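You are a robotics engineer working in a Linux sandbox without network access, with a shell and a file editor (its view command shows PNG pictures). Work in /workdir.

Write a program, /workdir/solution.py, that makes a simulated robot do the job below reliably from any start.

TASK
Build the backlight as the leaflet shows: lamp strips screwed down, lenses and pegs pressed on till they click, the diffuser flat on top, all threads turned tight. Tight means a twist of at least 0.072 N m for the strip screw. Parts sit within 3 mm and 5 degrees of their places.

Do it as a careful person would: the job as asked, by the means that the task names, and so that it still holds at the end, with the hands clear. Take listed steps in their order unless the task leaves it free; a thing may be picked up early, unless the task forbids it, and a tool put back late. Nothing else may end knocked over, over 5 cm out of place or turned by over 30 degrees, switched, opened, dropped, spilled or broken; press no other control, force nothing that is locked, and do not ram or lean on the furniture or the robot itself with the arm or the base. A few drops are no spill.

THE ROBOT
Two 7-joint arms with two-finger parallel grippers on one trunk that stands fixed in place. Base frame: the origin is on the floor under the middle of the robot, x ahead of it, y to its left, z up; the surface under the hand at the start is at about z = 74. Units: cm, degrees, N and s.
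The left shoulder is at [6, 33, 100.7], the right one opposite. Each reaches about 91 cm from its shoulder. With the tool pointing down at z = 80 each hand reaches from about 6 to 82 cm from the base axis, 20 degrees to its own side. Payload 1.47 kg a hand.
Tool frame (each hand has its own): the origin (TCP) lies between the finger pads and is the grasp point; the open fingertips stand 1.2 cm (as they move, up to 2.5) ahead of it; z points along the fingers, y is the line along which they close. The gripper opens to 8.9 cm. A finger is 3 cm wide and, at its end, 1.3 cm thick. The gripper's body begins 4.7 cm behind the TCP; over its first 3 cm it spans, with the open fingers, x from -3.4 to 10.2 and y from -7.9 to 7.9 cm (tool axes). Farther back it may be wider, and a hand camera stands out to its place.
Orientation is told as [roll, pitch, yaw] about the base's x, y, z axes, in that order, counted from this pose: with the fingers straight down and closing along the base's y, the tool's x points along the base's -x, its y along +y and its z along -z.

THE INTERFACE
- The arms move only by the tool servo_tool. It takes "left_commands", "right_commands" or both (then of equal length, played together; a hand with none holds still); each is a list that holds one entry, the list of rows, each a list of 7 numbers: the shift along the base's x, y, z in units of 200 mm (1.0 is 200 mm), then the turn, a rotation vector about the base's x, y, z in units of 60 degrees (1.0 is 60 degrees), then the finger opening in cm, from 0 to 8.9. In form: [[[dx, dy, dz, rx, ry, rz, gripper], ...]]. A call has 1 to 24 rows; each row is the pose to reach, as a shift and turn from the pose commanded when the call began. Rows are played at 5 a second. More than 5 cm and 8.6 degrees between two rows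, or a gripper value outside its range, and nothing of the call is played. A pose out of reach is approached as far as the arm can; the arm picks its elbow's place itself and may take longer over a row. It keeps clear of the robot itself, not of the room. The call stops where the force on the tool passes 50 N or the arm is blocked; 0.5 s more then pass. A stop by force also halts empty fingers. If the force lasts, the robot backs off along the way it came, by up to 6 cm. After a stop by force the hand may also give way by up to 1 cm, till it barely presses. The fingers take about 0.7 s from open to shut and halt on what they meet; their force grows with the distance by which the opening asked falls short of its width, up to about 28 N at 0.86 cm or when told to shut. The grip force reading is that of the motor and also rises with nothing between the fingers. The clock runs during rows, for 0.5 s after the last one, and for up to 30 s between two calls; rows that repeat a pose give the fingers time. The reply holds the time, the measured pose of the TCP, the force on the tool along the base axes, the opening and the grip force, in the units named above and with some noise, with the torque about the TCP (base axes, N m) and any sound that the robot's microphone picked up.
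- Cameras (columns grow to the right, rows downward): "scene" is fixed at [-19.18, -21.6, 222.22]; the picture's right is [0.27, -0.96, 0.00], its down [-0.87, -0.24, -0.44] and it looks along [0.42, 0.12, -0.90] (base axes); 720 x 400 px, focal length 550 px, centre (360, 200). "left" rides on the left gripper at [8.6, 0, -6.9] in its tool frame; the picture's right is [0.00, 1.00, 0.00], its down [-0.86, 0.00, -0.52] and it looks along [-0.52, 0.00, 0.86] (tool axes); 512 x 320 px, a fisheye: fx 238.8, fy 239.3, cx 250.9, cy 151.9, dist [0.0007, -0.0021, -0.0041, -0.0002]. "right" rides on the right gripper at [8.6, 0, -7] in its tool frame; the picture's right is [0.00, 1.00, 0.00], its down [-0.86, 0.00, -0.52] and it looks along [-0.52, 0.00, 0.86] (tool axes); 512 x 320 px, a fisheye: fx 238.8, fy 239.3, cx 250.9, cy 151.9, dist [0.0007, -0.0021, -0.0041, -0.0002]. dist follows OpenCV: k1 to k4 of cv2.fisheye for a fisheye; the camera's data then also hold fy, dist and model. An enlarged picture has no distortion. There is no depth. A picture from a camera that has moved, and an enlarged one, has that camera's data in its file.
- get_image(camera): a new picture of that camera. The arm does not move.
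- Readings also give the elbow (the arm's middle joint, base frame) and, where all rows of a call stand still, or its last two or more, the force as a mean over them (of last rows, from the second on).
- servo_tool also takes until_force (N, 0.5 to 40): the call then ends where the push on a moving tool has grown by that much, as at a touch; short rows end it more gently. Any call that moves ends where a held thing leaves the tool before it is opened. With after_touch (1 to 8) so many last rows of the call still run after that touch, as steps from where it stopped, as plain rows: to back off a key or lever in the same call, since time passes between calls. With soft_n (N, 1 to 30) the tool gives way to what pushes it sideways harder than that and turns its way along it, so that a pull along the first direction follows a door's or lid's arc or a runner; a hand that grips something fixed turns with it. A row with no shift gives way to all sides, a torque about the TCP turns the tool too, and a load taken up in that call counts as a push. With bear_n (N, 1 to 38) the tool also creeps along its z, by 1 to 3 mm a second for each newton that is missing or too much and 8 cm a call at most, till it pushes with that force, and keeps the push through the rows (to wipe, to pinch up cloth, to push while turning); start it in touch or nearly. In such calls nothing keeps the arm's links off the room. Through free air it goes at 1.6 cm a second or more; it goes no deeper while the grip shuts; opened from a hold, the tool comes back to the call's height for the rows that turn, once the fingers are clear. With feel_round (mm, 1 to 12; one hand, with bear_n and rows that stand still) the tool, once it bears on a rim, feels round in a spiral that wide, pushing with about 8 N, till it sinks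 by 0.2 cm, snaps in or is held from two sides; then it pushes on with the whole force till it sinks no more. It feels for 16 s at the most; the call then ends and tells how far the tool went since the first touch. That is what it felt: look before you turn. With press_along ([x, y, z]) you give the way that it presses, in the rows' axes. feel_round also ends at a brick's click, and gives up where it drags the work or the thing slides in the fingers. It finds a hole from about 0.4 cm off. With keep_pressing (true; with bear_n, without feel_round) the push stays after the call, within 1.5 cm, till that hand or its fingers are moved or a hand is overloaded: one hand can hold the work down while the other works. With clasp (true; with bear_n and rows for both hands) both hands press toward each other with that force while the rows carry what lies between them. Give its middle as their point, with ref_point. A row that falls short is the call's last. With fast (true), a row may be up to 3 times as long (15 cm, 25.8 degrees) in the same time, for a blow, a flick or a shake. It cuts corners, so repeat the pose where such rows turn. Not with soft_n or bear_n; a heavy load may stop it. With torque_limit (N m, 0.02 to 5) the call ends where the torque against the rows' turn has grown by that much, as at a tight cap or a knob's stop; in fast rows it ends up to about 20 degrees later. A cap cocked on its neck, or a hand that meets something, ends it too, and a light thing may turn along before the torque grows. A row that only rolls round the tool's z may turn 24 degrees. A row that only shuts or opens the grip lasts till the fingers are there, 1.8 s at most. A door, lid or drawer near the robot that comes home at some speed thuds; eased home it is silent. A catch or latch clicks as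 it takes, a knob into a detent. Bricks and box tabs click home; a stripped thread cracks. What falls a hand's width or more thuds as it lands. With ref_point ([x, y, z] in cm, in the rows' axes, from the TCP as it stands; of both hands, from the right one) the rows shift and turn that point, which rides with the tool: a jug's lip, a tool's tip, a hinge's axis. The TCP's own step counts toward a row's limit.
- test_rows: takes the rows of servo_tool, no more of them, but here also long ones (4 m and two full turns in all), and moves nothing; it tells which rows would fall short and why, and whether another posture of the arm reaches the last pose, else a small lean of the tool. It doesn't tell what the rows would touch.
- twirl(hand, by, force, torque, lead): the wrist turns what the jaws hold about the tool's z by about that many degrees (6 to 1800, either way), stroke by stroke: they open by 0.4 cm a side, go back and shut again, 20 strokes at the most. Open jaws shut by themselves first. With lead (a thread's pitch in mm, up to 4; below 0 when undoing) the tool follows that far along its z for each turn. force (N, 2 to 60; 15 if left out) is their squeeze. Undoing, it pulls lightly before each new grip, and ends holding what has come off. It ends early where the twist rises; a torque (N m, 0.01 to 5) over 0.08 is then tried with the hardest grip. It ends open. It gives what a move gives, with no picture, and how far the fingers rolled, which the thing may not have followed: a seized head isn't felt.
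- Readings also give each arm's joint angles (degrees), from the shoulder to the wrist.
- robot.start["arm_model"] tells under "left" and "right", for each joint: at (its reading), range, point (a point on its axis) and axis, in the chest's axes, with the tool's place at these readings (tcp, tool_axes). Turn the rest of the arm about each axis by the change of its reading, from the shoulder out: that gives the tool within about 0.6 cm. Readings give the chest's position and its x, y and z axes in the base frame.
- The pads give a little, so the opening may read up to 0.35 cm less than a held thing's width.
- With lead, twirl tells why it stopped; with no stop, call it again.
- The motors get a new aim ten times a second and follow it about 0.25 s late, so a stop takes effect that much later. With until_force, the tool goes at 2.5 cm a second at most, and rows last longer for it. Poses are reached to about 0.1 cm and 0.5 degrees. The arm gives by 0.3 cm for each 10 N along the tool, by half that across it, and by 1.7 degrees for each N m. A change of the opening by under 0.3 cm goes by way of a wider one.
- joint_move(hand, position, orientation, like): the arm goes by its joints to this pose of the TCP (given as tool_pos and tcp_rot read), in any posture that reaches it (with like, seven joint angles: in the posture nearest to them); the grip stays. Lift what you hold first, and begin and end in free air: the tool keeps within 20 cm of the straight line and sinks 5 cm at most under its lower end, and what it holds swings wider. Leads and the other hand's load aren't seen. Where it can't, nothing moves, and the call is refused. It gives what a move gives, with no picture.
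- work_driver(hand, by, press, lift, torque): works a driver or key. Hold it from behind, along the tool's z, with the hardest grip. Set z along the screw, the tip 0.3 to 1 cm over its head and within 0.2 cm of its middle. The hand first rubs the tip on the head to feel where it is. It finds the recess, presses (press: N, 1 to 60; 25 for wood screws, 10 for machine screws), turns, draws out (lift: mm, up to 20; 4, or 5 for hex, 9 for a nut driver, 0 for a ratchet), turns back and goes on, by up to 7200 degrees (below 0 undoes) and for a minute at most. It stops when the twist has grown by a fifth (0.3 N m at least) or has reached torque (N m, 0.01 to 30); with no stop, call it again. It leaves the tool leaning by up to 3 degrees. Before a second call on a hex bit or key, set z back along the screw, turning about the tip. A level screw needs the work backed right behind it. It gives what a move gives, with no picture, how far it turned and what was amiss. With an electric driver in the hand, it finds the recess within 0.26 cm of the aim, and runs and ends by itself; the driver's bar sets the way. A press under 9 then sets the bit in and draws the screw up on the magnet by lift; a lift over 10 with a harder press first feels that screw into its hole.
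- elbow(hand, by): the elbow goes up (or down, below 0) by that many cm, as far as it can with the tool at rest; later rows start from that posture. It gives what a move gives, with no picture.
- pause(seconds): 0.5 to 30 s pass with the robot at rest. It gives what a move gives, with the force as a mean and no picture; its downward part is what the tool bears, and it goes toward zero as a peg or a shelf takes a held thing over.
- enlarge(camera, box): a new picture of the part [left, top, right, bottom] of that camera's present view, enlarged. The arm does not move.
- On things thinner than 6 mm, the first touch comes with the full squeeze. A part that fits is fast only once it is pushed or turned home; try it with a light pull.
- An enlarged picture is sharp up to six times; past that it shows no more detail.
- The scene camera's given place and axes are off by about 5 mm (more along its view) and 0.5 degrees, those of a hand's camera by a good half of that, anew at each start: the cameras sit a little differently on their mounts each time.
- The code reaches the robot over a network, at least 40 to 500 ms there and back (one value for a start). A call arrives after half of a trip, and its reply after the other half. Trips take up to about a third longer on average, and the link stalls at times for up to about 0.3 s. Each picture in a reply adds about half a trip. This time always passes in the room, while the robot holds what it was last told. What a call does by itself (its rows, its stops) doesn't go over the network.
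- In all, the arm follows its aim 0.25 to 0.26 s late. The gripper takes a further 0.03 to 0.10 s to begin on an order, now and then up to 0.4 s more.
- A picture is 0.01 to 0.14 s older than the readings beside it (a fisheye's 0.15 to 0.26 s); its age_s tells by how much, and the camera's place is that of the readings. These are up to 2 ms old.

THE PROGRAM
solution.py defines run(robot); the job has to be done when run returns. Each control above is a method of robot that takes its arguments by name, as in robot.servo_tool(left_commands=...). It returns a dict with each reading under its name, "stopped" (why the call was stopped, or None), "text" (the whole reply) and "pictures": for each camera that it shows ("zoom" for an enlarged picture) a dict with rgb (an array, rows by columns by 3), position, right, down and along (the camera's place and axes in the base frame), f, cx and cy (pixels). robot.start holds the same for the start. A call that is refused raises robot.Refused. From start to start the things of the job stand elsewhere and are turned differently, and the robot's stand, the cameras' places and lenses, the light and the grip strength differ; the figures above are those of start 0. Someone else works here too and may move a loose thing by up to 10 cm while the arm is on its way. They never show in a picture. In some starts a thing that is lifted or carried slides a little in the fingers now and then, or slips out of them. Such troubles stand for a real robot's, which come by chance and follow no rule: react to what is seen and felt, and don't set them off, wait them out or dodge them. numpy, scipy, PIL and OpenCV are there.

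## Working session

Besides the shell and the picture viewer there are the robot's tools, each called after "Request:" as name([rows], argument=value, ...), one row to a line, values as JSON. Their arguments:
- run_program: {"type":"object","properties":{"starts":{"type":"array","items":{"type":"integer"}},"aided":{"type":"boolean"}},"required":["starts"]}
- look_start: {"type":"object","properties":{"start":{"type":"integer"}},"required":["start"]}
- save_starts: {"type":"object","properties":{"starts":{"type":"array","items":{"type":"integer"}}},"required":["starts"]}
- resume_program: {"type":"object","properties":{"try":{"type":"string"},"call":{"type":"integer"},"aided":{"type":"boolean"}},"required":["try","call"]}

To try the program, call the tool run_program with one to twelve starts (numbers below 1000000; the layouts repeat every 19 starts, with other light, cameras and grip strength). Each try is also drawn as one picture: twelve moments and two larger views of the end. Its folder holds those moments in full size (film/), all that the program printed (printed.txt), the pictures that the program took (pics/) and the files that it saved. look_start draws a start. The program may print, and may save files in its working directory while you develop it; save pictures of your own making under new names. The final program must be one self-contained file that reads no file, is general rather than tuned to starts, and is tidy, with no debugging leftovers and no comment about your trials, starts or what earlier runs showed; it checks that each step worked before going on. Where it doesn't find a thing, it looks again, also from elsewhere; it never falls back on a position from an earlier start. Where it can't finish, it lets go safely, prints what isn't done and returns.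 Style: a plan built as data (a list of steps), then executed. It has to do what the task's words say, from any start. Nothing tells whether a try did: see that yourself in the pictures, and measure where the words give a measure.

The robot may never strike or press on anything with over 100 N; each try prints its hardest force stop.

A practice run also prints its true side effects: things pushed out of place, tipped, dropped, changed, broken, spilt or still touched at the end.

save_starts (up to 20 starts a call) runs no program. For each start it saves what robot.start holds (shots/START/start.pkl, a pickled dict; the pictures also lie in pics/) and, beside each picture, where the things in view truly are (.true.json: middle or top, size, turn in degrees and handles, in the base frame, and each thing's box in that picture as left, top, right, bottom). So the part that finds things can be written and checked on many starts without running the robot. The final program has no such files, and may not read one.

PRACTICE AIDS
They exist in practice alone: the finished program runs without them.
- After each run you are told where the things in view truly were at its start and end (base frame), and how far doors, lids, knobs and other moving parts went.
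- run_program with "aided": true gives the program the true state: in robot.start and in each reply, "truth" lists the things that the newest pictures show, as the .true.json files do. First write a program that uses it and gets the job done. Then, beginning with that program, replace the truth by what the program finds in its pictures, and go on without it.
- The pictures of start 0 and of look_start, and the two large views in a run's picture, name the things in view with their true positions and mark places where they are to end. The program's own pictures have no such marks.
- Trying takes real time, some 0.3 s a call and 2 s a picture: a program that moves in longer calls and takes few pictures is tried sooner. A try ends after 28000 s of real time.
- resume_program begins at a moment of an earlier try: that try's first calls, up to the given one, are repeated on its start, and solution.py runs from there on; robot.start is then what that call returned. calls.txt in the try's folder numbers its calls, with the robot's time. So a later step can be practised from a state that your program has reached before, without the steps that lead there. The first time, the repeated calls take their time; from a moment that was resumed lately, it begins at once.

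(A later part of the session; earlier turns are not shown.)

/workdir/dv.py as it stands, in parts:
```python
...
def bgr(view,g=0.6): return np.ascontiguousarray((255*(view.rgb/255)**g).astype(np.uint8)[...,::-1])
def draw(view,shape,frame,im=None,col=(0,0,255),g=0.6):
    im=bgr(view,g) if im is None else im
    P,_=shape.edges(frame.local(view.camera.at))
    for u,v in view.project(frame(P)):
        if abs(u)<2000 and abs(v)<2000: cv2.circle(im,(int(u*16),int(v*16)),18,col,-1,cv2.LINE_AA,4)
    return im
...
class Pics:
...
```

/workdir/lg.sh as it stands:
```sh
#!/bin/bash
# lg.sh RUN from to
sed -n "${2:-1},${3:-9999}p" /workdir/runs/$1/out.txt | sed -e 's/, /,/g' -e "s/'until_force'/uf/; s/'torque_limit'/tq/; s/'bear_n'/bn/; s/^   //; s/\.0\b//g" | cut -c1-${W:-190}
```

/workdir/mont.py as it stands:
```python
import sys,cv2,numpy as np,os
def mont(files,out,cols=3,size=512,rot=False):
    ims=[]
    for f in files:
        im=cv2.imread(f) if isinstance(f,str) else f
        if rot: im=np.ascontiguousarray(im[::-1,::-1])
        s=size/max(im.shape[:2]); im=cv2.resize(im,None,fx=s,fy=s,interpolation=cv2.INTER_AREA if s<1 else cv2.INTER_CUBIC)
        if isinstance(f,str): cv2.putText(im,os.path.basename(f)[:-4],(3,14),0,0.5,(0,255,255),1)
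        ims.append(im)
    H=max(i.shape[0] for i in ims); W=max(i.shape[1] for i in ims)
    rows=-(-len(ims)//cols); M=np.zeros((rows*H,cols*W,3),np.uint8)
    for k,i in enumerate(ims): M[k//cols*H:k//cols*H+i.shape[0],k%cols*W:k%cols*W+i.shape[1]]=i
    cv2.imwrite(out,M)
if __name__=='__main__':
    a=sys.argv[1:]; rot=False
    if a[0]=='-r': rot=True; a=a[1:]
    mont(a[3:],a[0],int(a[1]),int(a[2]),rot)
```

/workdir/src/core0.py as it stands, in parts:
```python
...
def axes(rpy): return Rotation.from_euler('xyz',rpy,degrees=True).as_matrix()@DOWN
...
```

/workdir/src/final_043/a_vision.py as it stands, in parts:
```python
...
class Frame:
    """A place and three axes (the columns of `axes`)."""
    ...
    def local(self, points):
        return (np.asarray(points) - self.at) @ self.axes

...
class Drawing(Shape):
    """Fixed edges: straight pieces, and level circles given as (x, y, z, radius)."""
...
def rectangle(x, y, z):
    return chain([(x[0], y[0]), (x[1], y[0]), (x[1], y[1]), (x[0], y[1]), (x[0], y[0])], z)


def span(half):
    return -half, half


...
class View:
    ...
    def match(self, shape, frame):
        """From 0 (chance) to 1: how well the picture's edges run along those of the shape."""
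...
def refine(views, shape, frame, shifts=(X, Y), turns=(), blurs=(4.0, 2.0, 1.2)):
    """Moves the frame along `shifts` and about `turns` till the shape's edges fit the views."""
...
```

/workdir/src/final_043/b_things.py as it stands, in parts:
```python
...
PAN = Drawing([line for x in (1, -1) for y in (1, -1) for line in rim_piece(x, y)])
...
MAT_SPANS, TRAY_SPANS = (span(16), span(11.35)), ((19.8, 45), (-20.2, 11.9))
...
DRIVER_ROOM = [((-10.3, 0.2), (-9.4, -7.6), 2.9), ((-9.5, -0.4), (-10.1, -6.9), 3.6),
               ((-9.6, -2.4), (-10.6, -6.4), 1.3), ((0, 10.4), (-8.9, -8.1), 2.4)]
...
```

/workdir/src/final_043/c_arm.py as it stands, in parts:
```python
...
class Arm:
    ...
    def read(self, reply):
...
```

View /tmp/a.png

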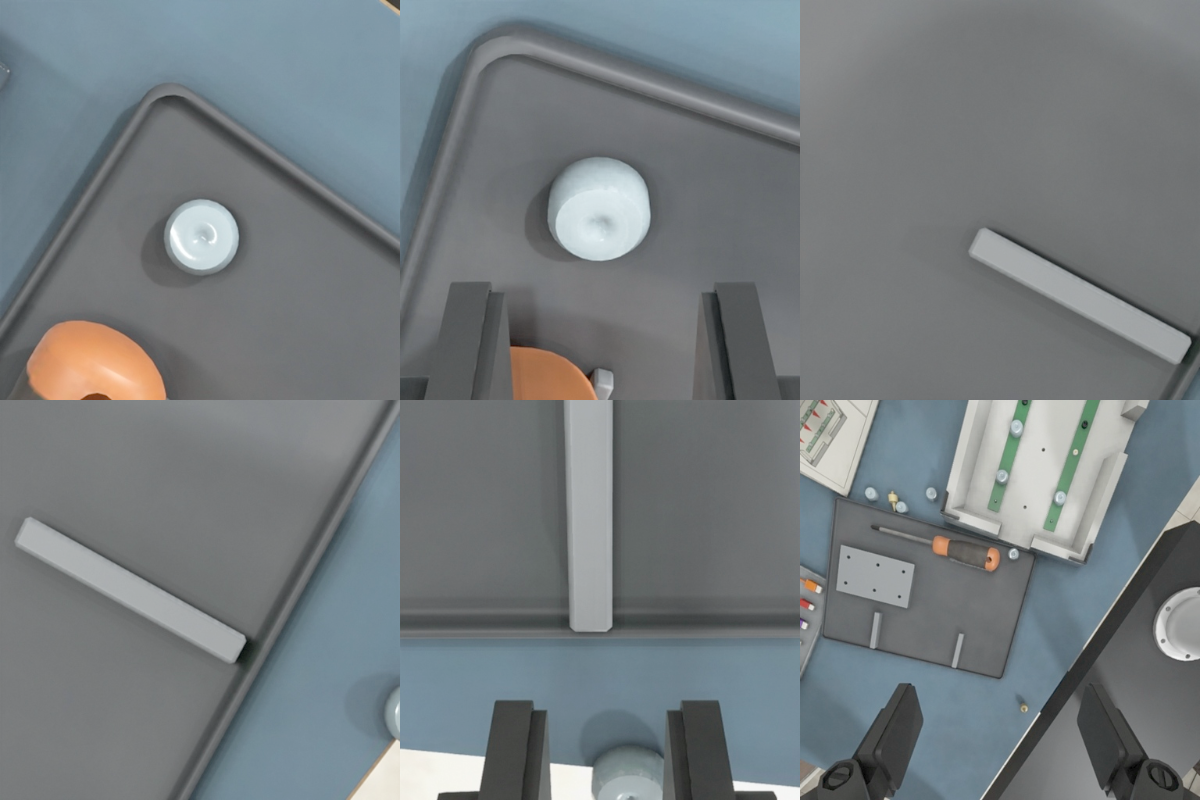

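View /workdir/runs/044_start103/film.png

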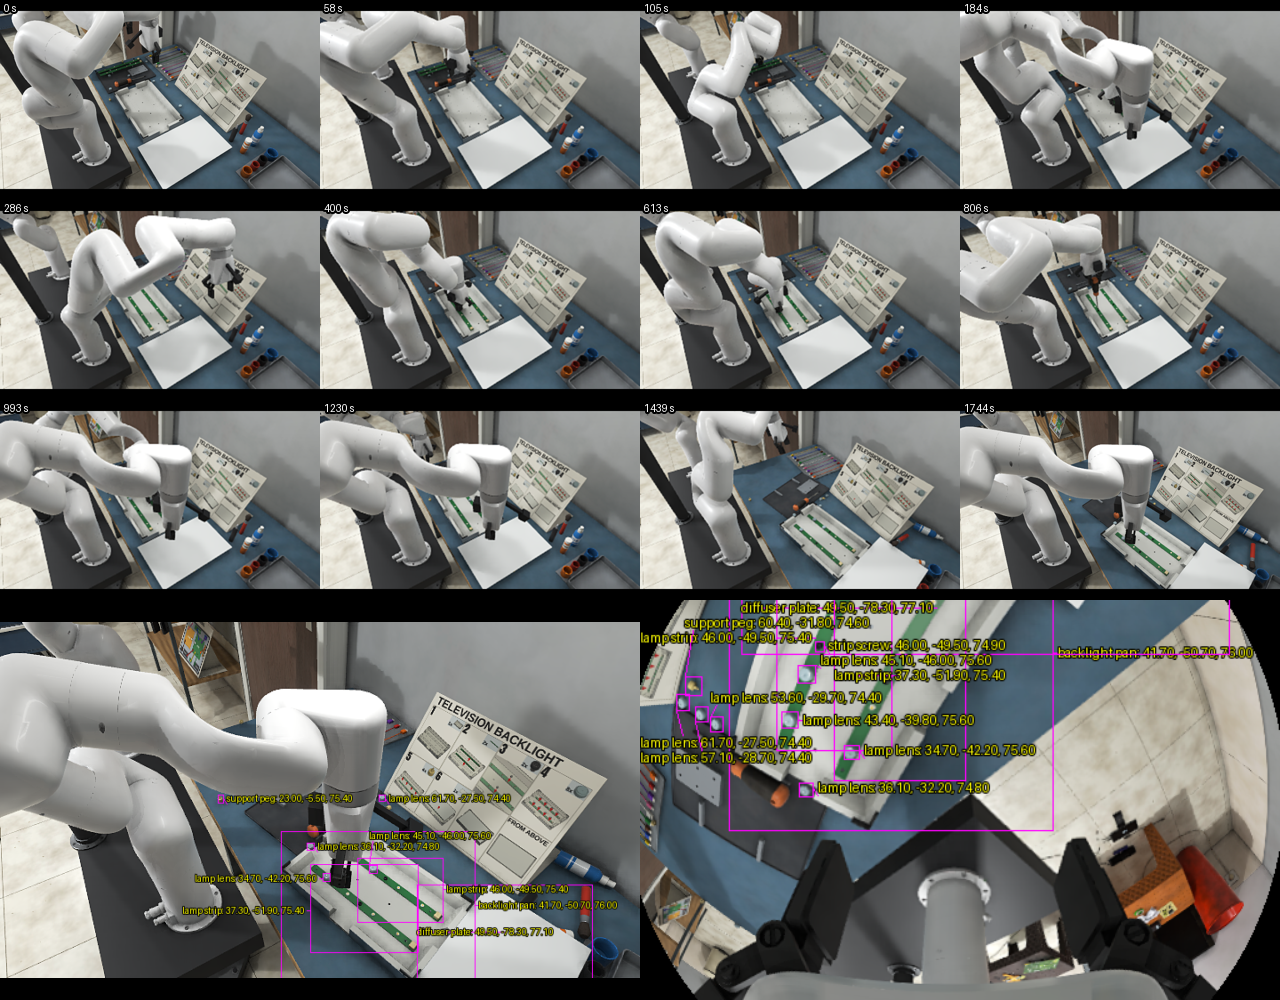

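```bash
cd /workdir; grep -n "seen\|identify\|grasp [0-9]" runs/044_start103/out.txt | sed -n 1,32p | cut -c1-170; cat src/final/b_things.py
```

```text
28:   grasp 1.38 [1.5] [-12.75, 0.0, 2.61]
42:   grasp 1.8 [1.8] [-0.05, -0.0, 2.13]
69:   grasp 1.79 [1.8] [-0.0, -0.0, 2.16]
102:  seen screw 0.94(25,24) 0.93(52,24) 0.52(33,22)
104:  seen lens 0.98(58,17) 0.98(56,-4) 0.98(26,3) 0.98(54,-29) 0.97(30,15) 0.97(41,9) 0.97(52,-3)
106:  seen peg 0.89(56,-11) 0.86(60,8) 0.86(43,25) 0.83(23,-6) 0.51(72,-18)
108:   identify screw [66] [0.96] [51.76, 24.52, 74.86] y0.0 t0
117:   grasp 0.85 [0.88] [-0.61, -0.0, 2.28]
133:   identify screw [70] [0.94] [24.61, 24.31, 74.86] y0.0 t0
142:   grasp 0.9 [0.88] [-0.6, 0.0, 2.3]
240:   grasp 3.33 [3.2] [0.03, 0.0, 1.81]
246:   grasp 2.96 [3.2] [0.04, 0.0, 5.67]
279:   grasp 3.29 [3.2] [0.06, -0.0, 1.78]
287:   identify lens [87] [0.98] [57.66, 17.24, 74.65] y0.0 t0
296:   grasp 1.82 [1.76] [-0.05, -0.0, 2.4]
308:   identify lens [91] [0.98] [30.36, 15.33, 75.05] y0.0 t0
317:   grasp 1.77 [1.76] [0.0, -0.0, 2.41]
328:   identify lens [95] [0.99] [40.86, 8.84, 75.05] y0.0 t0
337:   grasp 1.81 [1.76] [-0.87, 0.0, 2.41]
348:   identify lens [99] [0.97] [26.44, 3.23, 75.05] y0.0 t0
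356:   grasp 1.42 [1.76] [-0.1, -0.0, 2.59]
373:   identify lens [107] [0.8] [32.6, 16.78, 76.51] y0.7 t90
376:   identify lens [109] [0.78] [32.81, 16.78, 76.51] y0.9 t90
390:   grasp 1.24 [1.76, 1.76, 2.16] [-1.19, 0.0, 2.16]
403:   identify lens [118] [0.72] [32.06, 21.67, 75.31] y-174.7 t90
413:   grasp 0.48 [1.76, 1.76, 2.26] [1.18, 0.0, 2.17]
421:   identify lens [126] [0.74] [33.22, 16.53, 76.51] y-172.9 t90
434:   grasp 0.53 [1.76, 1.76, 2.26] [-1.24, 0.0, 2.23]
444:   identify lens [135] [0.97] [28.07, 3.23, 75.05] y0.0 t0
452:   grasp 1.39 [1.76] [-0.9, 0.0, 2.62]
467:   identify lens [143] [0.72] [32.01, 21.45, 76.51] y7.6 t90
476:   grasp 0.82 [0.86, 1.76, 1.26] [0.64, 0.0, 2.16]
# ---------------------------------------------------------------- the things of the job

# The pan's frame lies on the middle of its floor; x runs toward the strips' connectors.
PAN_HALF, PAN_WALL = (18.05, 11.3), 1.3
PAN_FLOOR = 0.88  # above the table
PAN_RIM, PAN_GUIDES = 2.32, 3.2  # above the floor
LANES = (4.5, -4.5)
LEDS = (-10.0, -3.6, 3.6, 10.0)
PINS, PIN_TOP = (-13.2, 12.0), 0.5
PEG_HOLES = (-12.5, -4.5, 4.5, 12.5)
PAN_HOLES = [(0, y, 0) for y in LANES] + [(x, 0, 0) for x in PEG_HOLES]
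STRIP_WIDTH, STRIP_TOP, LED_TOP = 1.8, 0.2, 0.46
STRIP_SPANS = span(14.5), span(STRIP_WIDTH / 2)
CONNECTOR, CONNECTOR_WIDTH = Frame([13.75, 0, 0.15]), 1.5  # where fingertips take it
DIFFUSER_HALF, DIFFUSER_THICKNESS = (17.45, 10.7), 0.2


def rim_piece(x, y):
    """The top of the pan's wall at one corner, up to the notches in the sides next to it."""
    outer, inner = PAN_HALF, np.subtract(PAN_HALF, PAN_WALL)
    corners = [(2.5, inner[1]), inner, (inner[0], 2.5), (outer[0], 2.5), outer, (2.5, outer[1])]
    return chain(np.multiply(corners + corners[:1] * (y < 0), [x, y]).tolist(), PAN_RIM)


PAN = Drawing([line for x in (1, -1) for y in (1, -1) for line in rim_piece(x, y)])
HOLE = Drawing(circles=[(0, 0, 0, 0.25)])
MIDDLE_HOLES = Drawing(circles=[(x, 0, 0, 0.25) for x in PEG_HOLES[1:3]])
LED = Drawing(circles=[(0, 0, 0, 0.36)])


class Strip(Shape):
    """It is green; on its face are pale lamps, and a pale connector at the end toward x."""

    faces = [Frame(), OVER]
    outline, holes = rectangle(*STRIP_SPANS, 0), [(x, 0, 0, 0.25) for x in (0, *PINS)]
    back = Drawing(outline, holes)
    face = Drawing(outline, holes + [(x, 0, LED_TOP - STRIP_TOP, 0.36) for x in LEDS])

    def edges(self, eye):
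        return (self.face if eye[2] > 0 else self.back).edges(eye)

    def likeness(self, view, frame):
        middle = frame(np.outer(np.linspace(-14, 14, 140), X))
        red, green, blue = np.log(sample(view.rgb, view.project(middle)) + 10.0).T
        pale, usual = red - green, np.median(red - green)
        if is_upright(frame):
            wrong = 0.4 * np.clip(np.median(pale[:5]) - np.median(pale[-5:]), 0, 0.4)
        else:
            wrong = 5 * max(0, np.mean(pale > usual + 0.25) - 0.05)
        not_green = max(0, usual + 0.15) + max(0, np.median(blue - green))
        return view.match(self, frame) - wrong - 2 * not_green


class Plate(Drawing):
    """It is blank, unlike the pan, which has much the same outline."""

    def likeness(self, view, frame):
        inside = frame(np.mgrid[-15:15:40j, -9:9:40j, :1].reshape(3, -1).T)
        busy = sample(view.tensor(1.5), view.project(inside))[:, 2] > (2 * View.FAINT) ** 2
        return view.match(self, frame) - 3 * busy.mean()


# The frames of a strip and of the diffuser lie on the middles of their upper faces.
STRIP = Strip()
DIFFUSER = Plate(rectangle(*map(span, DIFFUSER_HALF), 0))


class Screwdriver(Rod):
    """Its frame lies in its handle; x runs toward its tip. The handle's ends are orange."""

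    def likeness(self, view, frame):
        ends = [frame(X * end + 0.5 * heading(np.arange(0, 360, 30))) for end in (2.3, -5.9)]
        redness = min(view.colour(end)[0] for end in ends)
        return view.match(self, frame) - 3 * max(0, 0.25 - redness)


DRIVER_WIDTH, DRIVER_TIP = 3.2, Frame(X * 13.7)
DRIVER = Screwdriver([(0, -6.9), (0.9, -6.8), (1.45, -6.2), (1.65, -5.3), (1.6, -1.5), (1.3, 1),
                      (1.35, 3), (1, 3.6), (0.29, 3.6), (0.29, 12.6), (0.08, 13.7), (0, 13.7)])


def bit_outline(roll):
    """The screwdriver's shaft and its crossed blades, from the tip, as the hand's camera sees them."""
    shaft = [(0.29 * side - 1.15 * Z, 0.29 * side - 3.5 * Z) for side in (Y, -Y)]
    collar = chain(0.29 * heading(np.linspace(-60, 60, 5))[:, :2], -1.15)
    corners = [0.1 * X + 0.29 * heading(roll)[0] * side for side in (Y, -Y)]
    flanks = [(corner, corner - 1.1 * Z) for corner in corners]
    faces = [(heading(roll + blade), heading(roll + blade + side))
             for blade in (-90, 0, 90) for side in (-90, 90)]
    ends = [(0.06 * out + 0.05 * face, 0.27 * out + 0.03 * face)
            for out, face in faces if min(out[0], face[0]) > -0.3]
    return Drawing(shaft + flanks + 3 * (collar + ends), pitch=0.15)


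BITS = [bit_outline(roll) for roll in range(-45, 45, 15)]

# The strips come on a mat with a rim, two rails and a holder; a tray of cables lies beyond it.
# The mat's frame lies on the table under its middle; x runs away from the robot.
MAT_SPANS, TRAY_SPANS = (span(16), span(11.35)), ((19.8, 45), (-20.2, 11.9))
RAILS = [((x - 0.45, x + 0.45), (4.4, 10.65), 1.6) for x in span(7.07)]
HOLDER = (2.45, 13.8), (-4.5, 2.55), 1.4
HOLDER_HOLES = [(x, y, 1.4) for x in (4, 8, 12.5) for y in (-3, 1)]
CRADLE = Frame([-3.6, -8.25, 1.8])  # where the screwdriver lies
DRIVER_ROOM = [((-10.3, 0.2), (-9.4, -7.6), 2.9), ((-9.5, -0.4), (-10.1, -6.9), 3.6),
               ((-9.6, -2.4), (-10.6, -6.4), 1.3), ((0, 10.4), (-8.9, -8.1), 2.4)]
CABLES = (21.8, 45), (-19.5, 11), 1.0
TABLE_SPANS = (-20.3, 50), (-130, 15.5)
MAT = Drawing(rectangle(span(15.9), span(11.2), 0.6) + rectangle(*HOLDER),
              [(*hole, 0.25) for hole in HOLDER_HOLES])


def mat_surfaces(mat):
    """What parts may lie on, on the mat and near it."""
    return [Block(mat, *block) for block in (HOLDER, *RAILS)] + [
        block for spans in (MAT_SPANS, TRAY_SPANS)
        for block in (Block(mat, *spans, 0.4), *walls(mat, *spans, 0.5, 0.8))]


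def mat_clutter(mat, point):
    """The screwdriver, the cables, and the leaflet's slope, as near to the point as it may be."""
    leaflet = mat @ Frame(X * max(19, mat.local(point)[0] + 2.5), turn(Y * -55))
    blocks = [Block(mat, *block) for block in (*DRIVER_ROOM, CABLES)]
    return [*blocks, Block(leaflet, (0, 40), (-75, -21.5), 0)]


def spun(first, last, step):
    return [turn(Z * angle) for angle in np.arange(first, last, step)]


UPRIGHT, INVERTED = [np.eye(3)], [OVER.axes]
LEANING = [axes @ turn(Y * 20) for axes in spun(0, 360, 45)]


class Part(Turned):
    """A sort of small part. Its frame lies on its axis, in the middle of its widest piece."""

    def __init__(self, name, profile, tint, brightness, bite, mark, mark_z, seat_z, rest=90):
        r, h = np.array(profile).T
        body = h[r == r.max()]
        super().__init__(np.c_[r, h - body.mean()])
        self.name, self.radius, self.foot = name, r.max(), body.mean()
        self.half_body, self.foot_width = np.ptp(body) / 2, 2 * r[h < 0.3].max()
        self.tint, self.brightness = tint, brightness  # log of red and of blue to green; green
        self.bite = bite  # how far the fingertips reach past the frame
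        self.mark, self.mark_z = mark, mark_z  # what shows where it goes, and how high in the pan
        self.seat_z = seat_z + self.foot  # the height of its frame in the pan when it is home
        self.lying = [axes @ turn(Y * rest) for axes in spun(0, 360, 20)]

    def depth(self, frame):
        """How far its lowest point lies under its frame."""
        tilt = np.radians(frame.tilt)
        return (self.r * np.sin(tilt) - self.h * np.cos(tilt)).max()

    def block(self, frame):
        """The room that it takes."""
        length = np.ptp(self.h) if not is_standing(frame) else 0
        half = span(max(self.radius, 0.7 * length))
        return Block(Frame(frame.at), half, half, self.depth(frame @ OVER))

    def likeness(self, view, frame):
        """The match of the edges, less what is wrong with the colour."""
        spots = self.radius * np.linspace(0.3, 0.85, 36)[:, None] * heading(np.arange(36) * 50)
        colour, (low, high) = view.colour(frame(spots)), np.log(np.add(self.brightness, 10))
        wrong = apart(colour, self.tint) + max(0, low - colour[2], colour[2] - high)
        return view.match(self, frame) - 3 * max(0, wrong - 0.13)


LENS = Part("lens", [(0, 0), (0.4, 0), (0.88, 0), (0.88, 0.68), (0.745, 0.86), (0, 0.86)],
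            tint=(-0.09, 0.0), brightness=(70, 255), bite=0.08,
            mark=LED, mark_z=LED_TOP, seat_z=STRIP_TOP)
PEG = Part("peg", [(0, 0), (0.25, 0), (0.25, 0.6), (0.65, 0.6), (0.65, 1.5), (0.29, 1.5),
                   (0.07, 2.8), (0, 2.8)],
           tint=(0.11, -0.39), brightness=(50, 255), bite=0.25,
           mark=HOLE, mark_z=0, seat_z=-0.6)
SCREW = Part("screw", [(0, 0), (0.15, 0), (0.2, 0.04), (0.235, 0.12), (0.235, 0.65), (0.44, 0.65),
                       (0.44, 1.0), (0.41, 1.06), (0.35, 1.1), (0.28, 1.1), (0, 1.1)],
             tint=(-0.02, 0.02), brightness=(0, 75), bite=0.22,
             mark=HOLE, mark_z=STRIP_TOP, seat_z=STRIP_TOP - 0.65, rest=69)


def is_upright(frame):
    return frame.tilt < 40


def is_standing(frame):
    """Upright or upside down."""
    return abs(frame.tilt - 90) > 50
```

```bash
cd /workdir; grep -n "MAT" runs/044_start*/out.txt | cut -c1-120; W=150 ./lg.sh 044_start103 349 349;  W=150 ./lg.sh 044_start103 445 452; python3 - <<E
exec(open('dv.py').read())
P=Pics('044_start103')
import cv2,numpy as np
m=[f for f in P.fits if f[1]=='MAT'][-1]; mat=Frame(m[3],m[4]); print(m[2], mat.local([26.44,3.22,74.77]))
RIM=Drawing(rectangle(*MAT_SPANS,0.8)+rectangle(span(15.5),span(10.85),0.8)+[l for b in DRIVER_ROOM for l in rectangle(*b)])
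ims=[cv2.resize(draw(P[i],RIM,mat),(500,500)) for i in (m[2][0],99,100)]
cv2.imwrite('/tmp/a.png',np.hstack(ims))
E
sed -n '/^class View/,/^def search/p' src/final/a_vision.py
```

```text
runs/044_start100/out.txt:11:   locate MAT [15] [0.95] [44.74, 11.43, 74.03] y0.1 t0
runs/044_start101/out.txt:8:   locate MAT [15] [0.93] [49.89, 16.64, 74.02] y0.2 t0
runs/044_start102/out.txt:11:   locate MAT [15] [0.93] [44.8, 16.4, 74.03] y-0.1 t0
runs/044_start103/out.txt:8:   locate MAT [15] [0.94] [39.79, 11.47, 74.03] y0.2 t0
runs/044_start105/out.txt:8:   locate MAT [15] [0.92] [44.73, 6.6, 74.02] y0.1 t0
runs/044_start107/out.txt:10:   locate MAT [15] [0.94] [39.74, 16.54, 74.03] y0.1 t0
runs/044_start110/out.txt:10:   locate MAT [15] [0.92] [44.72, 26.5, 74.01] y0.2 t0
runs/044_start111/out.txt:9:   locate MAT [15] [0.94] [44.77, 11.65, 74.03] y0.0 t0
runs/044_start113/out.txt:9:   locate MAT [15] [0.92] [44.79, 26.54, 74.01] y0.3 t0
runs/044_start96/out.txt:10:   locate MAT [15] [0.92] [44.84, 26.49, 74.02] y0.1 t0
runs/044_start97/out.txt:8:   locate MAT [15] [0.92] [39.91, 16.49, 74.0] y0.2 t0
runs/044_start98/out.txt:10:   locate MAT [15] [0.89] [44.74, 21.6, 74.02] y-0.1 t0
grasp left fit yaw -160 lean 0 at [0,0,2.42] play 0.8 cost 0.02 crowd 0 refused 0
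grasp left fit yaw 180 lean 0 at [-0.9,0,2.42] play 0.8 cost 0.29 crowd 0 refused 0
sight lens [136] [0.85] [27.86,3.24,75.05] y0 t0 d [-0.21,0.01,0]
   fits [(0,0.92),(0,0.92),(180,0.78)]
hover lens [135,136] [0.97,0.86] [28.07,3.23,74.77] y0 t0 d [0,0,-0.28]
> l {uf: 4} [27.29,3.17,78.66,-0.2,0.2,-179.9] F [0,-0.6,0.1] w 2.57 
settled 1 [-0.01,-0.02,0.03,0.2,-0.2,-0.1]
> l {uf: 3} [27.18,3.19,77.31,0.2,-0.1,-179.9] F [1.5,0,0.2] w 2.57 STOP
grasp 1.39 [1.76] [-0.9,0,2.62]
[15] [-13.37171506  -8.20849348   0.73669098]
class View:
    """A picture and its camera; `fix` (a shift and a turn) corrects how the camera is mounted."""

    FAINT = 0.03  # an edge with this contrast counts half

    def __init__(self, picture, fix=np.zeros(6)):
        self.picture, self.rgb, self.tensors = picture, picture["rgb"], {}
        axes = np.c_[picture["right"], picture["down"], picture["along"]]
        self.camera = Frame(picture["position"], axes) @ Frame(fix[:3], turn(fix[3:]))

    def project(self, points):
        p, seen = self.picture, self.camera.local(points)
        if p.get("model") == "fisheye":
            off_axis = apart(seen, [0, 0]) + 1e-9
            angle = np.arctan2(off_axis, seen[..., 2])
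            scale = angle * np.polyval([*p["dist"][::-1], 1], angle ** 2) / off_axis
            return seen[..., :2] * scale[..., None] * [p["f"], p["fy"]] + [p["cx"], p["cy"]]
        return seen[..., :2] / np.maximum(seen[..., 2:], 0.1) * p["f"] + [p["cx"], p["cy"]]

    def cast(self, pixels, z):
        """The points at height z that these pixels of an undistorted picture show."""
        p = self.picture
        flat = (np.asarray(pixels, float) - [p["cx"], p["cy"]]) / p["f"]
        rays = np.concatenate([flat, np.ones_like(flat[..., :1])], axis=-1) @ self.camera.axes.T
        return self.camera.at + rays * (z - self.camera.at[2]) / rays[..., 2:]

    def scale(self, point):
        """Pixels per cm at this point."""
        return self.picture["f"] / np.linalg.norm(point - self.camera.at)

    def shows(self, points, margin=0):
        pixels, size = self.project(points), np.array(self.rgb.shape[1::-1])
        return ((pixels > margin) & (pixels < size - 1 - margin)).all(axis=-1)

    def colour(self, points):
        """The logarithms of red and of blue to green, and of green itself, at these points."""
        red, green, blue = np.log(np.median(sample(self.rgb, self.project(points)), axis=0) + 10)
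        return np.array([red - green, blue - green, green])

    def from_above(self, centre, size, grain):
        """The square round `centre` as a camera at the same place would see it, looking down."""
        eye, count = self.camera.at, int(size / grain)
        cx, cy = (count - 1) / 2 + (eye - centre)[:2] * [1, -1] / grain
        flat = View(dict(rgb=None, position=eye, right=X, down=-Y, along=-Z,
                         f=(eye[2] - centre[2]) / grain, cx=cx, cy=cy))
        ground = flat.cast(np.mgrid[:count, :count].T, centre[2])
        blur = max(0.3, 0.4 * grain * self.scale(centre))
        flat.rgb = sample(cv2.GaussianBlur(self.rgb, (0, 0), blur), self.project(ground))
        return flat

    def tensor(self, blur):
        """For each pixel: the edge's doubled direction (two numbers) and its squared contrast."""
        if blur not in self.tensors:
            shade = cv2.GaussianBlur(np.log(self.rgb.astype(np.float32) + 20), (0, 0), blur)
            gx, gy = (cv2.Sobel(shade, -1, *d) * (0.31 * blur) for d in ((1, 0), (0, 1)))
            parts = gx * gx - gy * gy, 2 * gx * gy, gx * gx + gy * gy
            self.tensors[blur] = np.dstack([part.mean(axis=2) for part in parts]).astype("f")
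        return self.tensors[blur]

    def trace(self, points, tangents):
        """Where these edges lie in the picture, and the doubled directions of their normals."""
        pixels = self.project(points)
        dx, dy = unit(self.project(points + 0.01 * tangents) - pixels).T
        return pixels, np.c_[dy * dy - dx * dx, -2 * dx * dy]

    def contrast(self, points, tangents, blur):
        """How strong an edge the picture has along each of these edges."""
        pixels, normals = self.trace(points, tangents)
        found = sample(self.tensor(blur), pixels)
        return np.sqrt(np.abs(found[:, 2] + (found[:, :2] * normals).sum(axis=1)) / 2)

    def match(self, shape, frame):
        """From 0 (chance) to 1: how well the picture's edges run along those of the shape."""
        points, tangents = shape.edges(frame.local(self.camera.at))
        shown = self.shows(frame(points))
        if shown.mean() < 0.3:
            return 0.0
        pixels, normals = self.trace(frame(points[shown]), tangents[shown] @ frame.axes.T)
        found = sample(self.tensor(1.5), pixels)
        return np.mean((found[:, :2] * normals).sum(axis=1) / (found[:, 2] + self.FAINT ** 2))


def search(view, shape, postures, centre, size, grain, least):
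```

View /tmp/a.png

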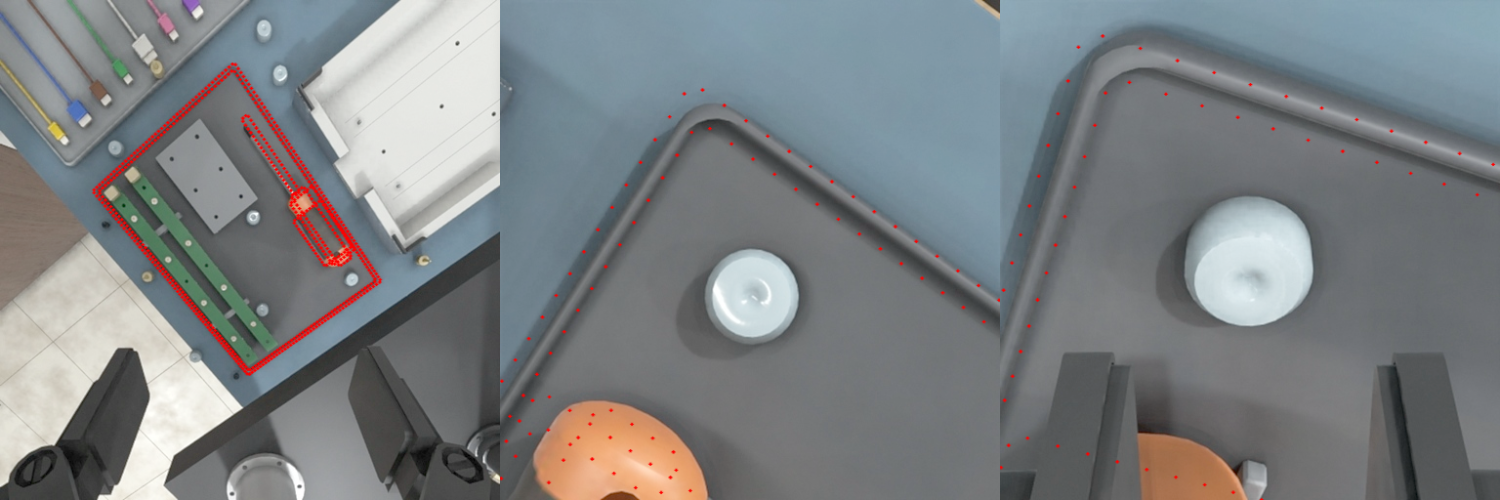

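```bash
cd /workdir; W=170 ./lg.sh 044_start113 130 340 | grep -v "settled\|^scan\|fits\|true\|^elbow" | head -90
```

```text
  seen screw 0.68L(64,8)
  seen lens 0.98(31,22) 0.98(28,21) 0.97(34,40) 0.97(60,13) 0.96(28,2) 0.95(28,8) 0.93(59,9) 0.89(57,4) 0.69L(25,-43) 0.67L(37,31) 0.65L(53,10) 0.64L(37,36) 0.63L(52,36) 
  seen peg 0.92(58,-4) 0.91(62,23) 0.91(63,16) 0.87(62,35)
identify screw [98] [0.81] [63.5,8.29,74.49] y179.5 t69
grasp left move yaw 14.55 lean 0 at [1.2,-0,2.18] play 0.9 cost 2.56 crowd 0.19 refused 0
sight screw [99] [0.35] [64.83,7.86,74.49] y179.5 t69 d [1.32,-0.43,0]
identify screw [100] NONE
  seen screw 0.73L(58,3) 0.56L(31,13) 0.54(75,3)
  seen lens 0.98(59,9) 0.97(31,22) 0.94(57,3) 0.93(60,13) 0.92(28,2) 0.92(28,21) 0.92(28,8) 0.91(34,39) 0.74L(38,32) 0.70L(38,36) 0.69L(38,33) 0.68L(38,34) 0.64L(58,23) 0
  seen peg 0.92(58,-4) 0.90(63,16) 0.87(62,35) 0.87(62,23)
identify screw [117] [0.84] [58.13,3.3,74.49] y-83 t69
grasp left move yaw -173 lean 0 at [1.2,-0.22,2.18] play 0.9 cost 8.06 crowd 5.01 refused 0
sight screw [118] [0.67] [58.11,3.32,74.49] y-83 t69 d [-0.01,0.02,0]
hover screw [117,118] [0.82,0.66] [58.12,3.31,74.48] y-81.5 t71 d [-0.01,0.01,-0]
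> l {uf: 4} [59.28,3.63,78.23,0.1,-0.2,-172.8] F [-0.2,-0.3,0.8] w 2.03 
> l {uf: 3} [59.31,3.77,76.52,0.3,0,-173.4] F [1.2,-0.5,-0.1] w 2.03 STOP
grasp 1.11 [1.1,0.88,1.6] [1.24,-0.31,2.14]
> l {uf: 4.5} [59.33,3.73,79.62,0.3,0,-173.4] F [0.4,0.5,0.9] w 1.11 
> l {uf: 3} [41.08,3.36,78.76,-0.1,-0.1,0] F [-0.3,0.2,-0.4] w 1.11 
> l {uf: 2} [41.06,3.33,77.55,-0.1,-0.1,0] F [0,-0.2,0.4] w 1.11 STOP
identify screw [119] [0.87] [42.33,3.43,75.37] y89.9 t69
grasp left hand over yaw -90.11 lean 0 at [-2.34,0,2.08] play 0.8 cost 0.01 crowd 0 refused 0
sight screw [120] [0.61] [42.29,3.4,75.37] y89.9 t69 d [-0.04,-0.03,0]
hover screw [119,120] [0.8,0.61] [42.31,3.4,75.37] y89.2 t69 d [-0.02,-0.03,0]
> l {uf: 4} [42.28,1,78.95,0.1,-0.1,-90.4] F [-0.4,0.8,0.3] w 1.23 
> l {uf: 3} [42.4,1.05,77.41,0,-0.1,-89.9] F [0,-0.1,-0.7] w 1.23 
grasp 0.4 [0.47] [-1.83,0,2.11]
> l {uf: 4.5} [42.29,1.61,80.55,-0.4,0.2,-90.2] F [0.4,0.4,-0.3] w 0.4 
sight screw [121] [0.74] [-0.16,-0.04,0] y0 t0 d [-0.16,-0.04,0]
meeting [-0.16,0.03,0]
> r {uf: 4} [42.24,0.53,94.97,0.6,24.3,-89.8] F [0.2,-0.1,0.2] w 1.34 
> r {uf: 3} [42.2,1.08,93.53,0.6,24.3,-89.7] F [-0.7,-0.4,0.3] w 1.34 
grasp 0.86 [0.88] [-1.17,0,2.32]
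sight HOLE [122] [0.9] [37.89,-6.12,75.09] y-89.8 t0 d [0.06,-0.19,0]
sight screw [123] [0.88] [37.96,-6.03,78.92] y174.7 t0 d [0.15,0.01,0]
held screw [123] [0.88] [37.96,-6.03,78.92] y174.7 t0 d [0.15,0.01,0]
> r {uf: 3} [36.64,-5.95,78.51,-0.3,-0.4,175.2] F [-0.8,0.9,0.1] w 0.86 
> r {uf: 3} [36.47,-5.96,78.12,0.4,-0.1,175.1] F [0.4,0.5,-0.2] w 0.86 STOP
touch [-0.11,0.08,0.54]
> r {bn: 4} [38.81,-5.11,78.12,0.3,0.1,41.7] F [-0.5,-0.9,6.3] w 0.86 
> r {bn: 4} [37.48,-7.31,77.83,0.3,-0,-105] F [1.3,0,3.6] w 0.86 
pull 0.1 [37.33,-7.57,77.82]
pull -0.4 [37.3,-7.46,78.24]
pull -0.6 [37.4,-7.48,78.48]
pull 0 [37.39,-7.39,78.81]
pull -1.2 [37.38,-7.43,79.1]
pull -0.5 [37.34,-7.37,79.46]
pull -0.7 [37.35,-7.42,79.73]
sight HOLE [124] [0.13] [38.38,-6.9,75.09] y-89.8 t0 d [0.49,-0.78,0]
locate PAN [125] [0.79] [39.68,-7.18,74.89] y-86.6 t0
sight PAN_MARKS [126] [0.6] [39.75,-7.26,74.89] y-86.5 t0 d [0.06,-0.08,0]
sight HOLE [127] [0.87] [35.8,-7.57,75.09] y-86.5 t0 d [0.54,-0.03,0]
sight screw [128] [0.5] [35.06,-7.64,79.04] y174.7 t0 d [-0.21,-0.02,0]
held screw [128] [0.5] [35.06,-7.64,79.04] y174.7 t0 d [-0.21,-0.02,0]
> r {uf: 3} [34.58,-7.42,79.03,0.2,0,175.6] F [-0.9,0.8,-0.3] w 0.88 STOP
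!! MISHAP start a screw by hand the right hand lost what it held 
> r {uf: 5} [34.4,-7.58,79.04,-0.2,-0.4,175.3] F [0.6,0.1,0.9] w 0.01 STOP stopped in row 2 (right hand): the held thing left the tool; the commanded pose is now the meas
> r {uf: 5} [35,-7.02,81.88,-0.8,0.9,175.3] F [-0.6,0.1,-0.3] w 0.01 
locate PAN [129] [0.79] [39.69,-7.28,74.89] y-86.9 t0
sight PAN_MARKS [130] [0.66] [39.84,-7.32,74.89] y-86.9 t0 d [0.14,-0.04,0]
== start a screw by hand (-4.5,)
identify screw [135] [0.77] [36.02,-7.46,75.37] y104.7 t69
grasp right move yaw 104.75 lean 0 at [0,0,2.18] play 0.8 cost 6.07 crowd 4.51 refused 0
sight screw [136] [0.63] [36.24,-8.04,75.37] y104.7 t69 d [0.22,-0.59,0]
hover screw [135,136] [0.75,0.71] [36.05,-7.46,76.2] y102.3 t69 d [0.03,-0,0.83]
> r {uf: 4} [36.11,-7.42,79.84,0.2,-0.1,105] F [-0.7,0.7,-0.4] w 1.67 
> r {uf: 3} [36.11,-7.45,78.36,-0.2,0,104.9] F [-0.1,0.5,-0.3] w 1.67 
grasp 0.88 [0.88,0.88,1.28] [0,-0,2.16]
> r {uf: 4.5} [36.04,-7.5,81.43,0.1,-0.1,104.9] F [0.2,-0.5,-0.1] w 0.88 
> r {uf: 3} [39.4,2.54,78.63,0,0.2,90.9] F [0.2,-0.5,-0.1] w 0.88 
> r {uf: 2} [39.48,2.43,78.02,0,0.2,90.9] F [0,0.2,0] w 0.88 STOP
identify screw [137] [0.83] [39.46,2.45,75.37] y88 t69
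grasp right hand over yaw -92.01 lean 0 at [-2.34,0,2.08] play 0.8 cost 0.1 crowd 0 refused 0
sight screw [138] [0.72] [39.46,2.89,75.37] y88 t69 d [0,0.44,0]
hover screw [137,138] [0.82,0.61] [39.45,2.44,75.85] y88.3 t69 d [-0.01,-0,0.48]
> r {uf: 4} [39.39,0.11,79.44,0,0.3,-92.1] F [-0.6,0.8,0.4] w 1.27 
> r {uf: 3} [39.43,0.06,77.95,-0.1,-0.1,-91.8] F [-0.5,-0.7,0.5] w 1.27 
grasp 0.42 [0.47] [-1.77,-0,2.05]
> r {uf: 4.5} [39.31,0.65,80.75,0.2,-0.1,-91.7] F [-0.4,0,-0.6] w 0.42 
sight screw [139] [0.76] [0,-0.02,0] y0 t0 d [0,-0.02,0]
meeting [0,0.02,0]
> l {uf: 4} [39.39,4.32,94.8,0.4,24.1,90] F [0.6,-0.3,-0.3] w 1.25 
> l {uf: 3} [39.41,3.69,93.66,0.4,24.1,90.1] F [0.7,1.1,0.7] w 1.25 
grasp 0.86 [0.88] [-1.15,-0,2.27]
sight HOLE [140] [0.81] [35.35,-7.93,75.09] y-86.9 t0 d [0,-0.37,0]
sight screw [141] [0.69] [35.33,-7.76,79.25] y81 t0 d [0.04,-0.02,0]
held screw [141] [0.69] [35.33,-7.76,79.25] y81 t0 d [0.04,-0.02,0]
> l {uf: 3} [35.53,-6.57,78.8,0.2,0.3,80.7] F [-0.1,0.1,-0.5] w 0.86 STOP
!! MISHAP start a screw by hand the left arm is held up 
> l {uf: 5} [35.24,-6.52,80.71,0.3,-0.7,80.6] F [-0.3,-0.3,0] w 0.86 
```

```bash
cd /workdir; python3 - <<E
exec(open('dv.py').read())
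P=Pics('044_start113')
import cv2,numpy as np
ims=[cv2.resize(bgr(P[i]),(400,400)) for i in (22,122,123,124,125,126)]
cv2.imwrite('/tmp/a.png',np.vstack([np.hstack(ims[:3]),np.hstack(ims[3:])]))
E
ls runs/044_start113; grep -n "" runs/044_start113/calls.txt | sed -n 1,3p | cut -c1-300
```

```text
calls.txt
film
film.png
fits.pkl
out.txt
pics
pics.pkl
printed.txt
solution.py
states.txt
1:1 0.2 s get_image
2:2 0.5 s get_image
3:3 5.3 s servo_tool
```

View /tmp/a.png

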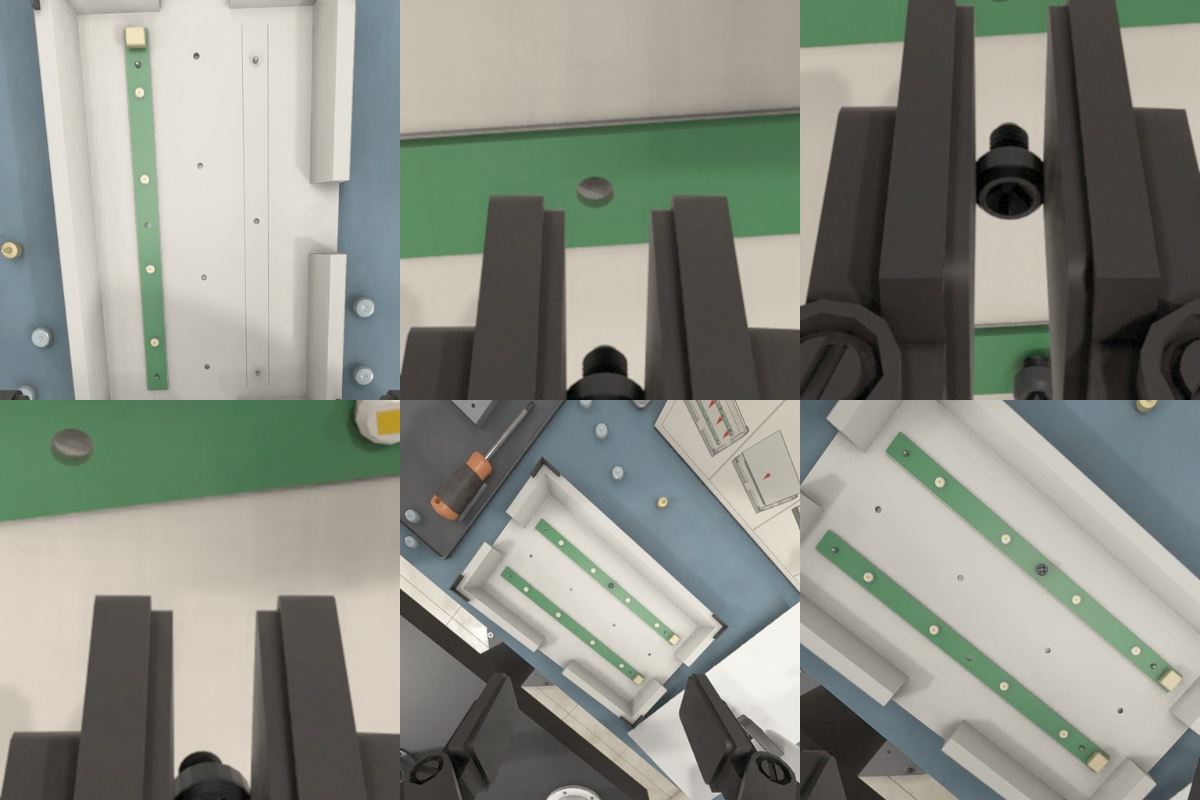

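```bash
cd /workdir; ls runs/044_start113/film runs/044_start113/pics | head -30; grep -n "enlarge" runs/044_start113/calls.txt | sed -n 118,124p; n=$(grep -n "enlarge" runs/044_start113/calls.txt | sed -n 121p | cut -d: -f1); sed -n "$n,$((n+24))p" runs/044_start113/calls.txt | tr '\n' ';'; python3 - <<E
exec(open('dv.py').read())
P=Pics('044_start113')
for i in (125,126):
    v=P[i]; m=[f for f in P.fits if f[2]==[i]][-1]; F=Frame(m[3],m[4])
    G=refine([v],PAN,F,(X,Y,Z),(X,Y,Z),(4,2,1.2)); print(i,F.at,G.at,G.yaw,G.tilt,G.axes[:,2],v.match(PAN,F),v.match(PAN,G))
E
```

```text
runs/044_start113/film:
00_0s.png
01_60s.png
02_99s.png
03_169s.png
04_239s.png
05_385s.png
06_543s.png
07_792s.png
08_931s.png
09_1147s.png
10_1346s.png
11_1655s.png

runs/044_start113/pics:
000_left.json
000_left.png
000_right.json
000_right.png
000_scene.json
000_scene.png
001_left.json
001_left.png
002_right.json
002_right.png
008_zoom.json
008_zoom.png
009_zoom.json
009_zoom.png
016_zoom.json
258:258 561.9 s enlarge
276:276 592.9 s enlarge
288:288 619.8 s enlarge
289:289 620.3 s enlarge
309:309 663.5 s enlarge
315:315 684.0 s enlarge
316:316 686.2 s enlarge
289 620.3 s enlarge;290 622.6 s servo_tool;291 623.5 s servo_tool;292 624.4 s servo_tool;293 625.3 s servo_tool;294 626.3 s servo_tool;295 627.2 s servo_tool;296 628.1 s servo_tool;297 629.8 s servo_tool;298 634.5 s servo_tool;299 639.9 s servo_tool;300 641.7 s servo_tool;301 644.2 s servo_tool;302 645.9 s servo_tool;303 647.6 s servo_tool;304 649.4 s servo_tool;305 651.1 s servo_tool;306 652.9 s servo_tool;307 658.3 s servo_tool;308 663.3 s servo_tool;309 663.5 s enlarge;310 668.5 s servo_tool;311 673.2 s servo_tool;312 677.1 s servo_tool;313 681.6 s servo_tool;125 [39.68454492 -7.17754324 74.89166923] [39.73910084 -7.25029527 75.36827606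] -86.48122828369405 2.2607319631559335 [ 3.94408428e-02 -6.95738082e-04  9.99221665e-01] 0.7927620279816093 0.8622645634852844
126 [39.74518189 -7.26051233 74.89166923] [39.7678184  -7.32466419 75.37598966] -86.35655162321373 1.3796565220605383 [ 0.02400756 -0.00183016  0.9997101 ] 0.54467380854943 0.8372633162990815
```

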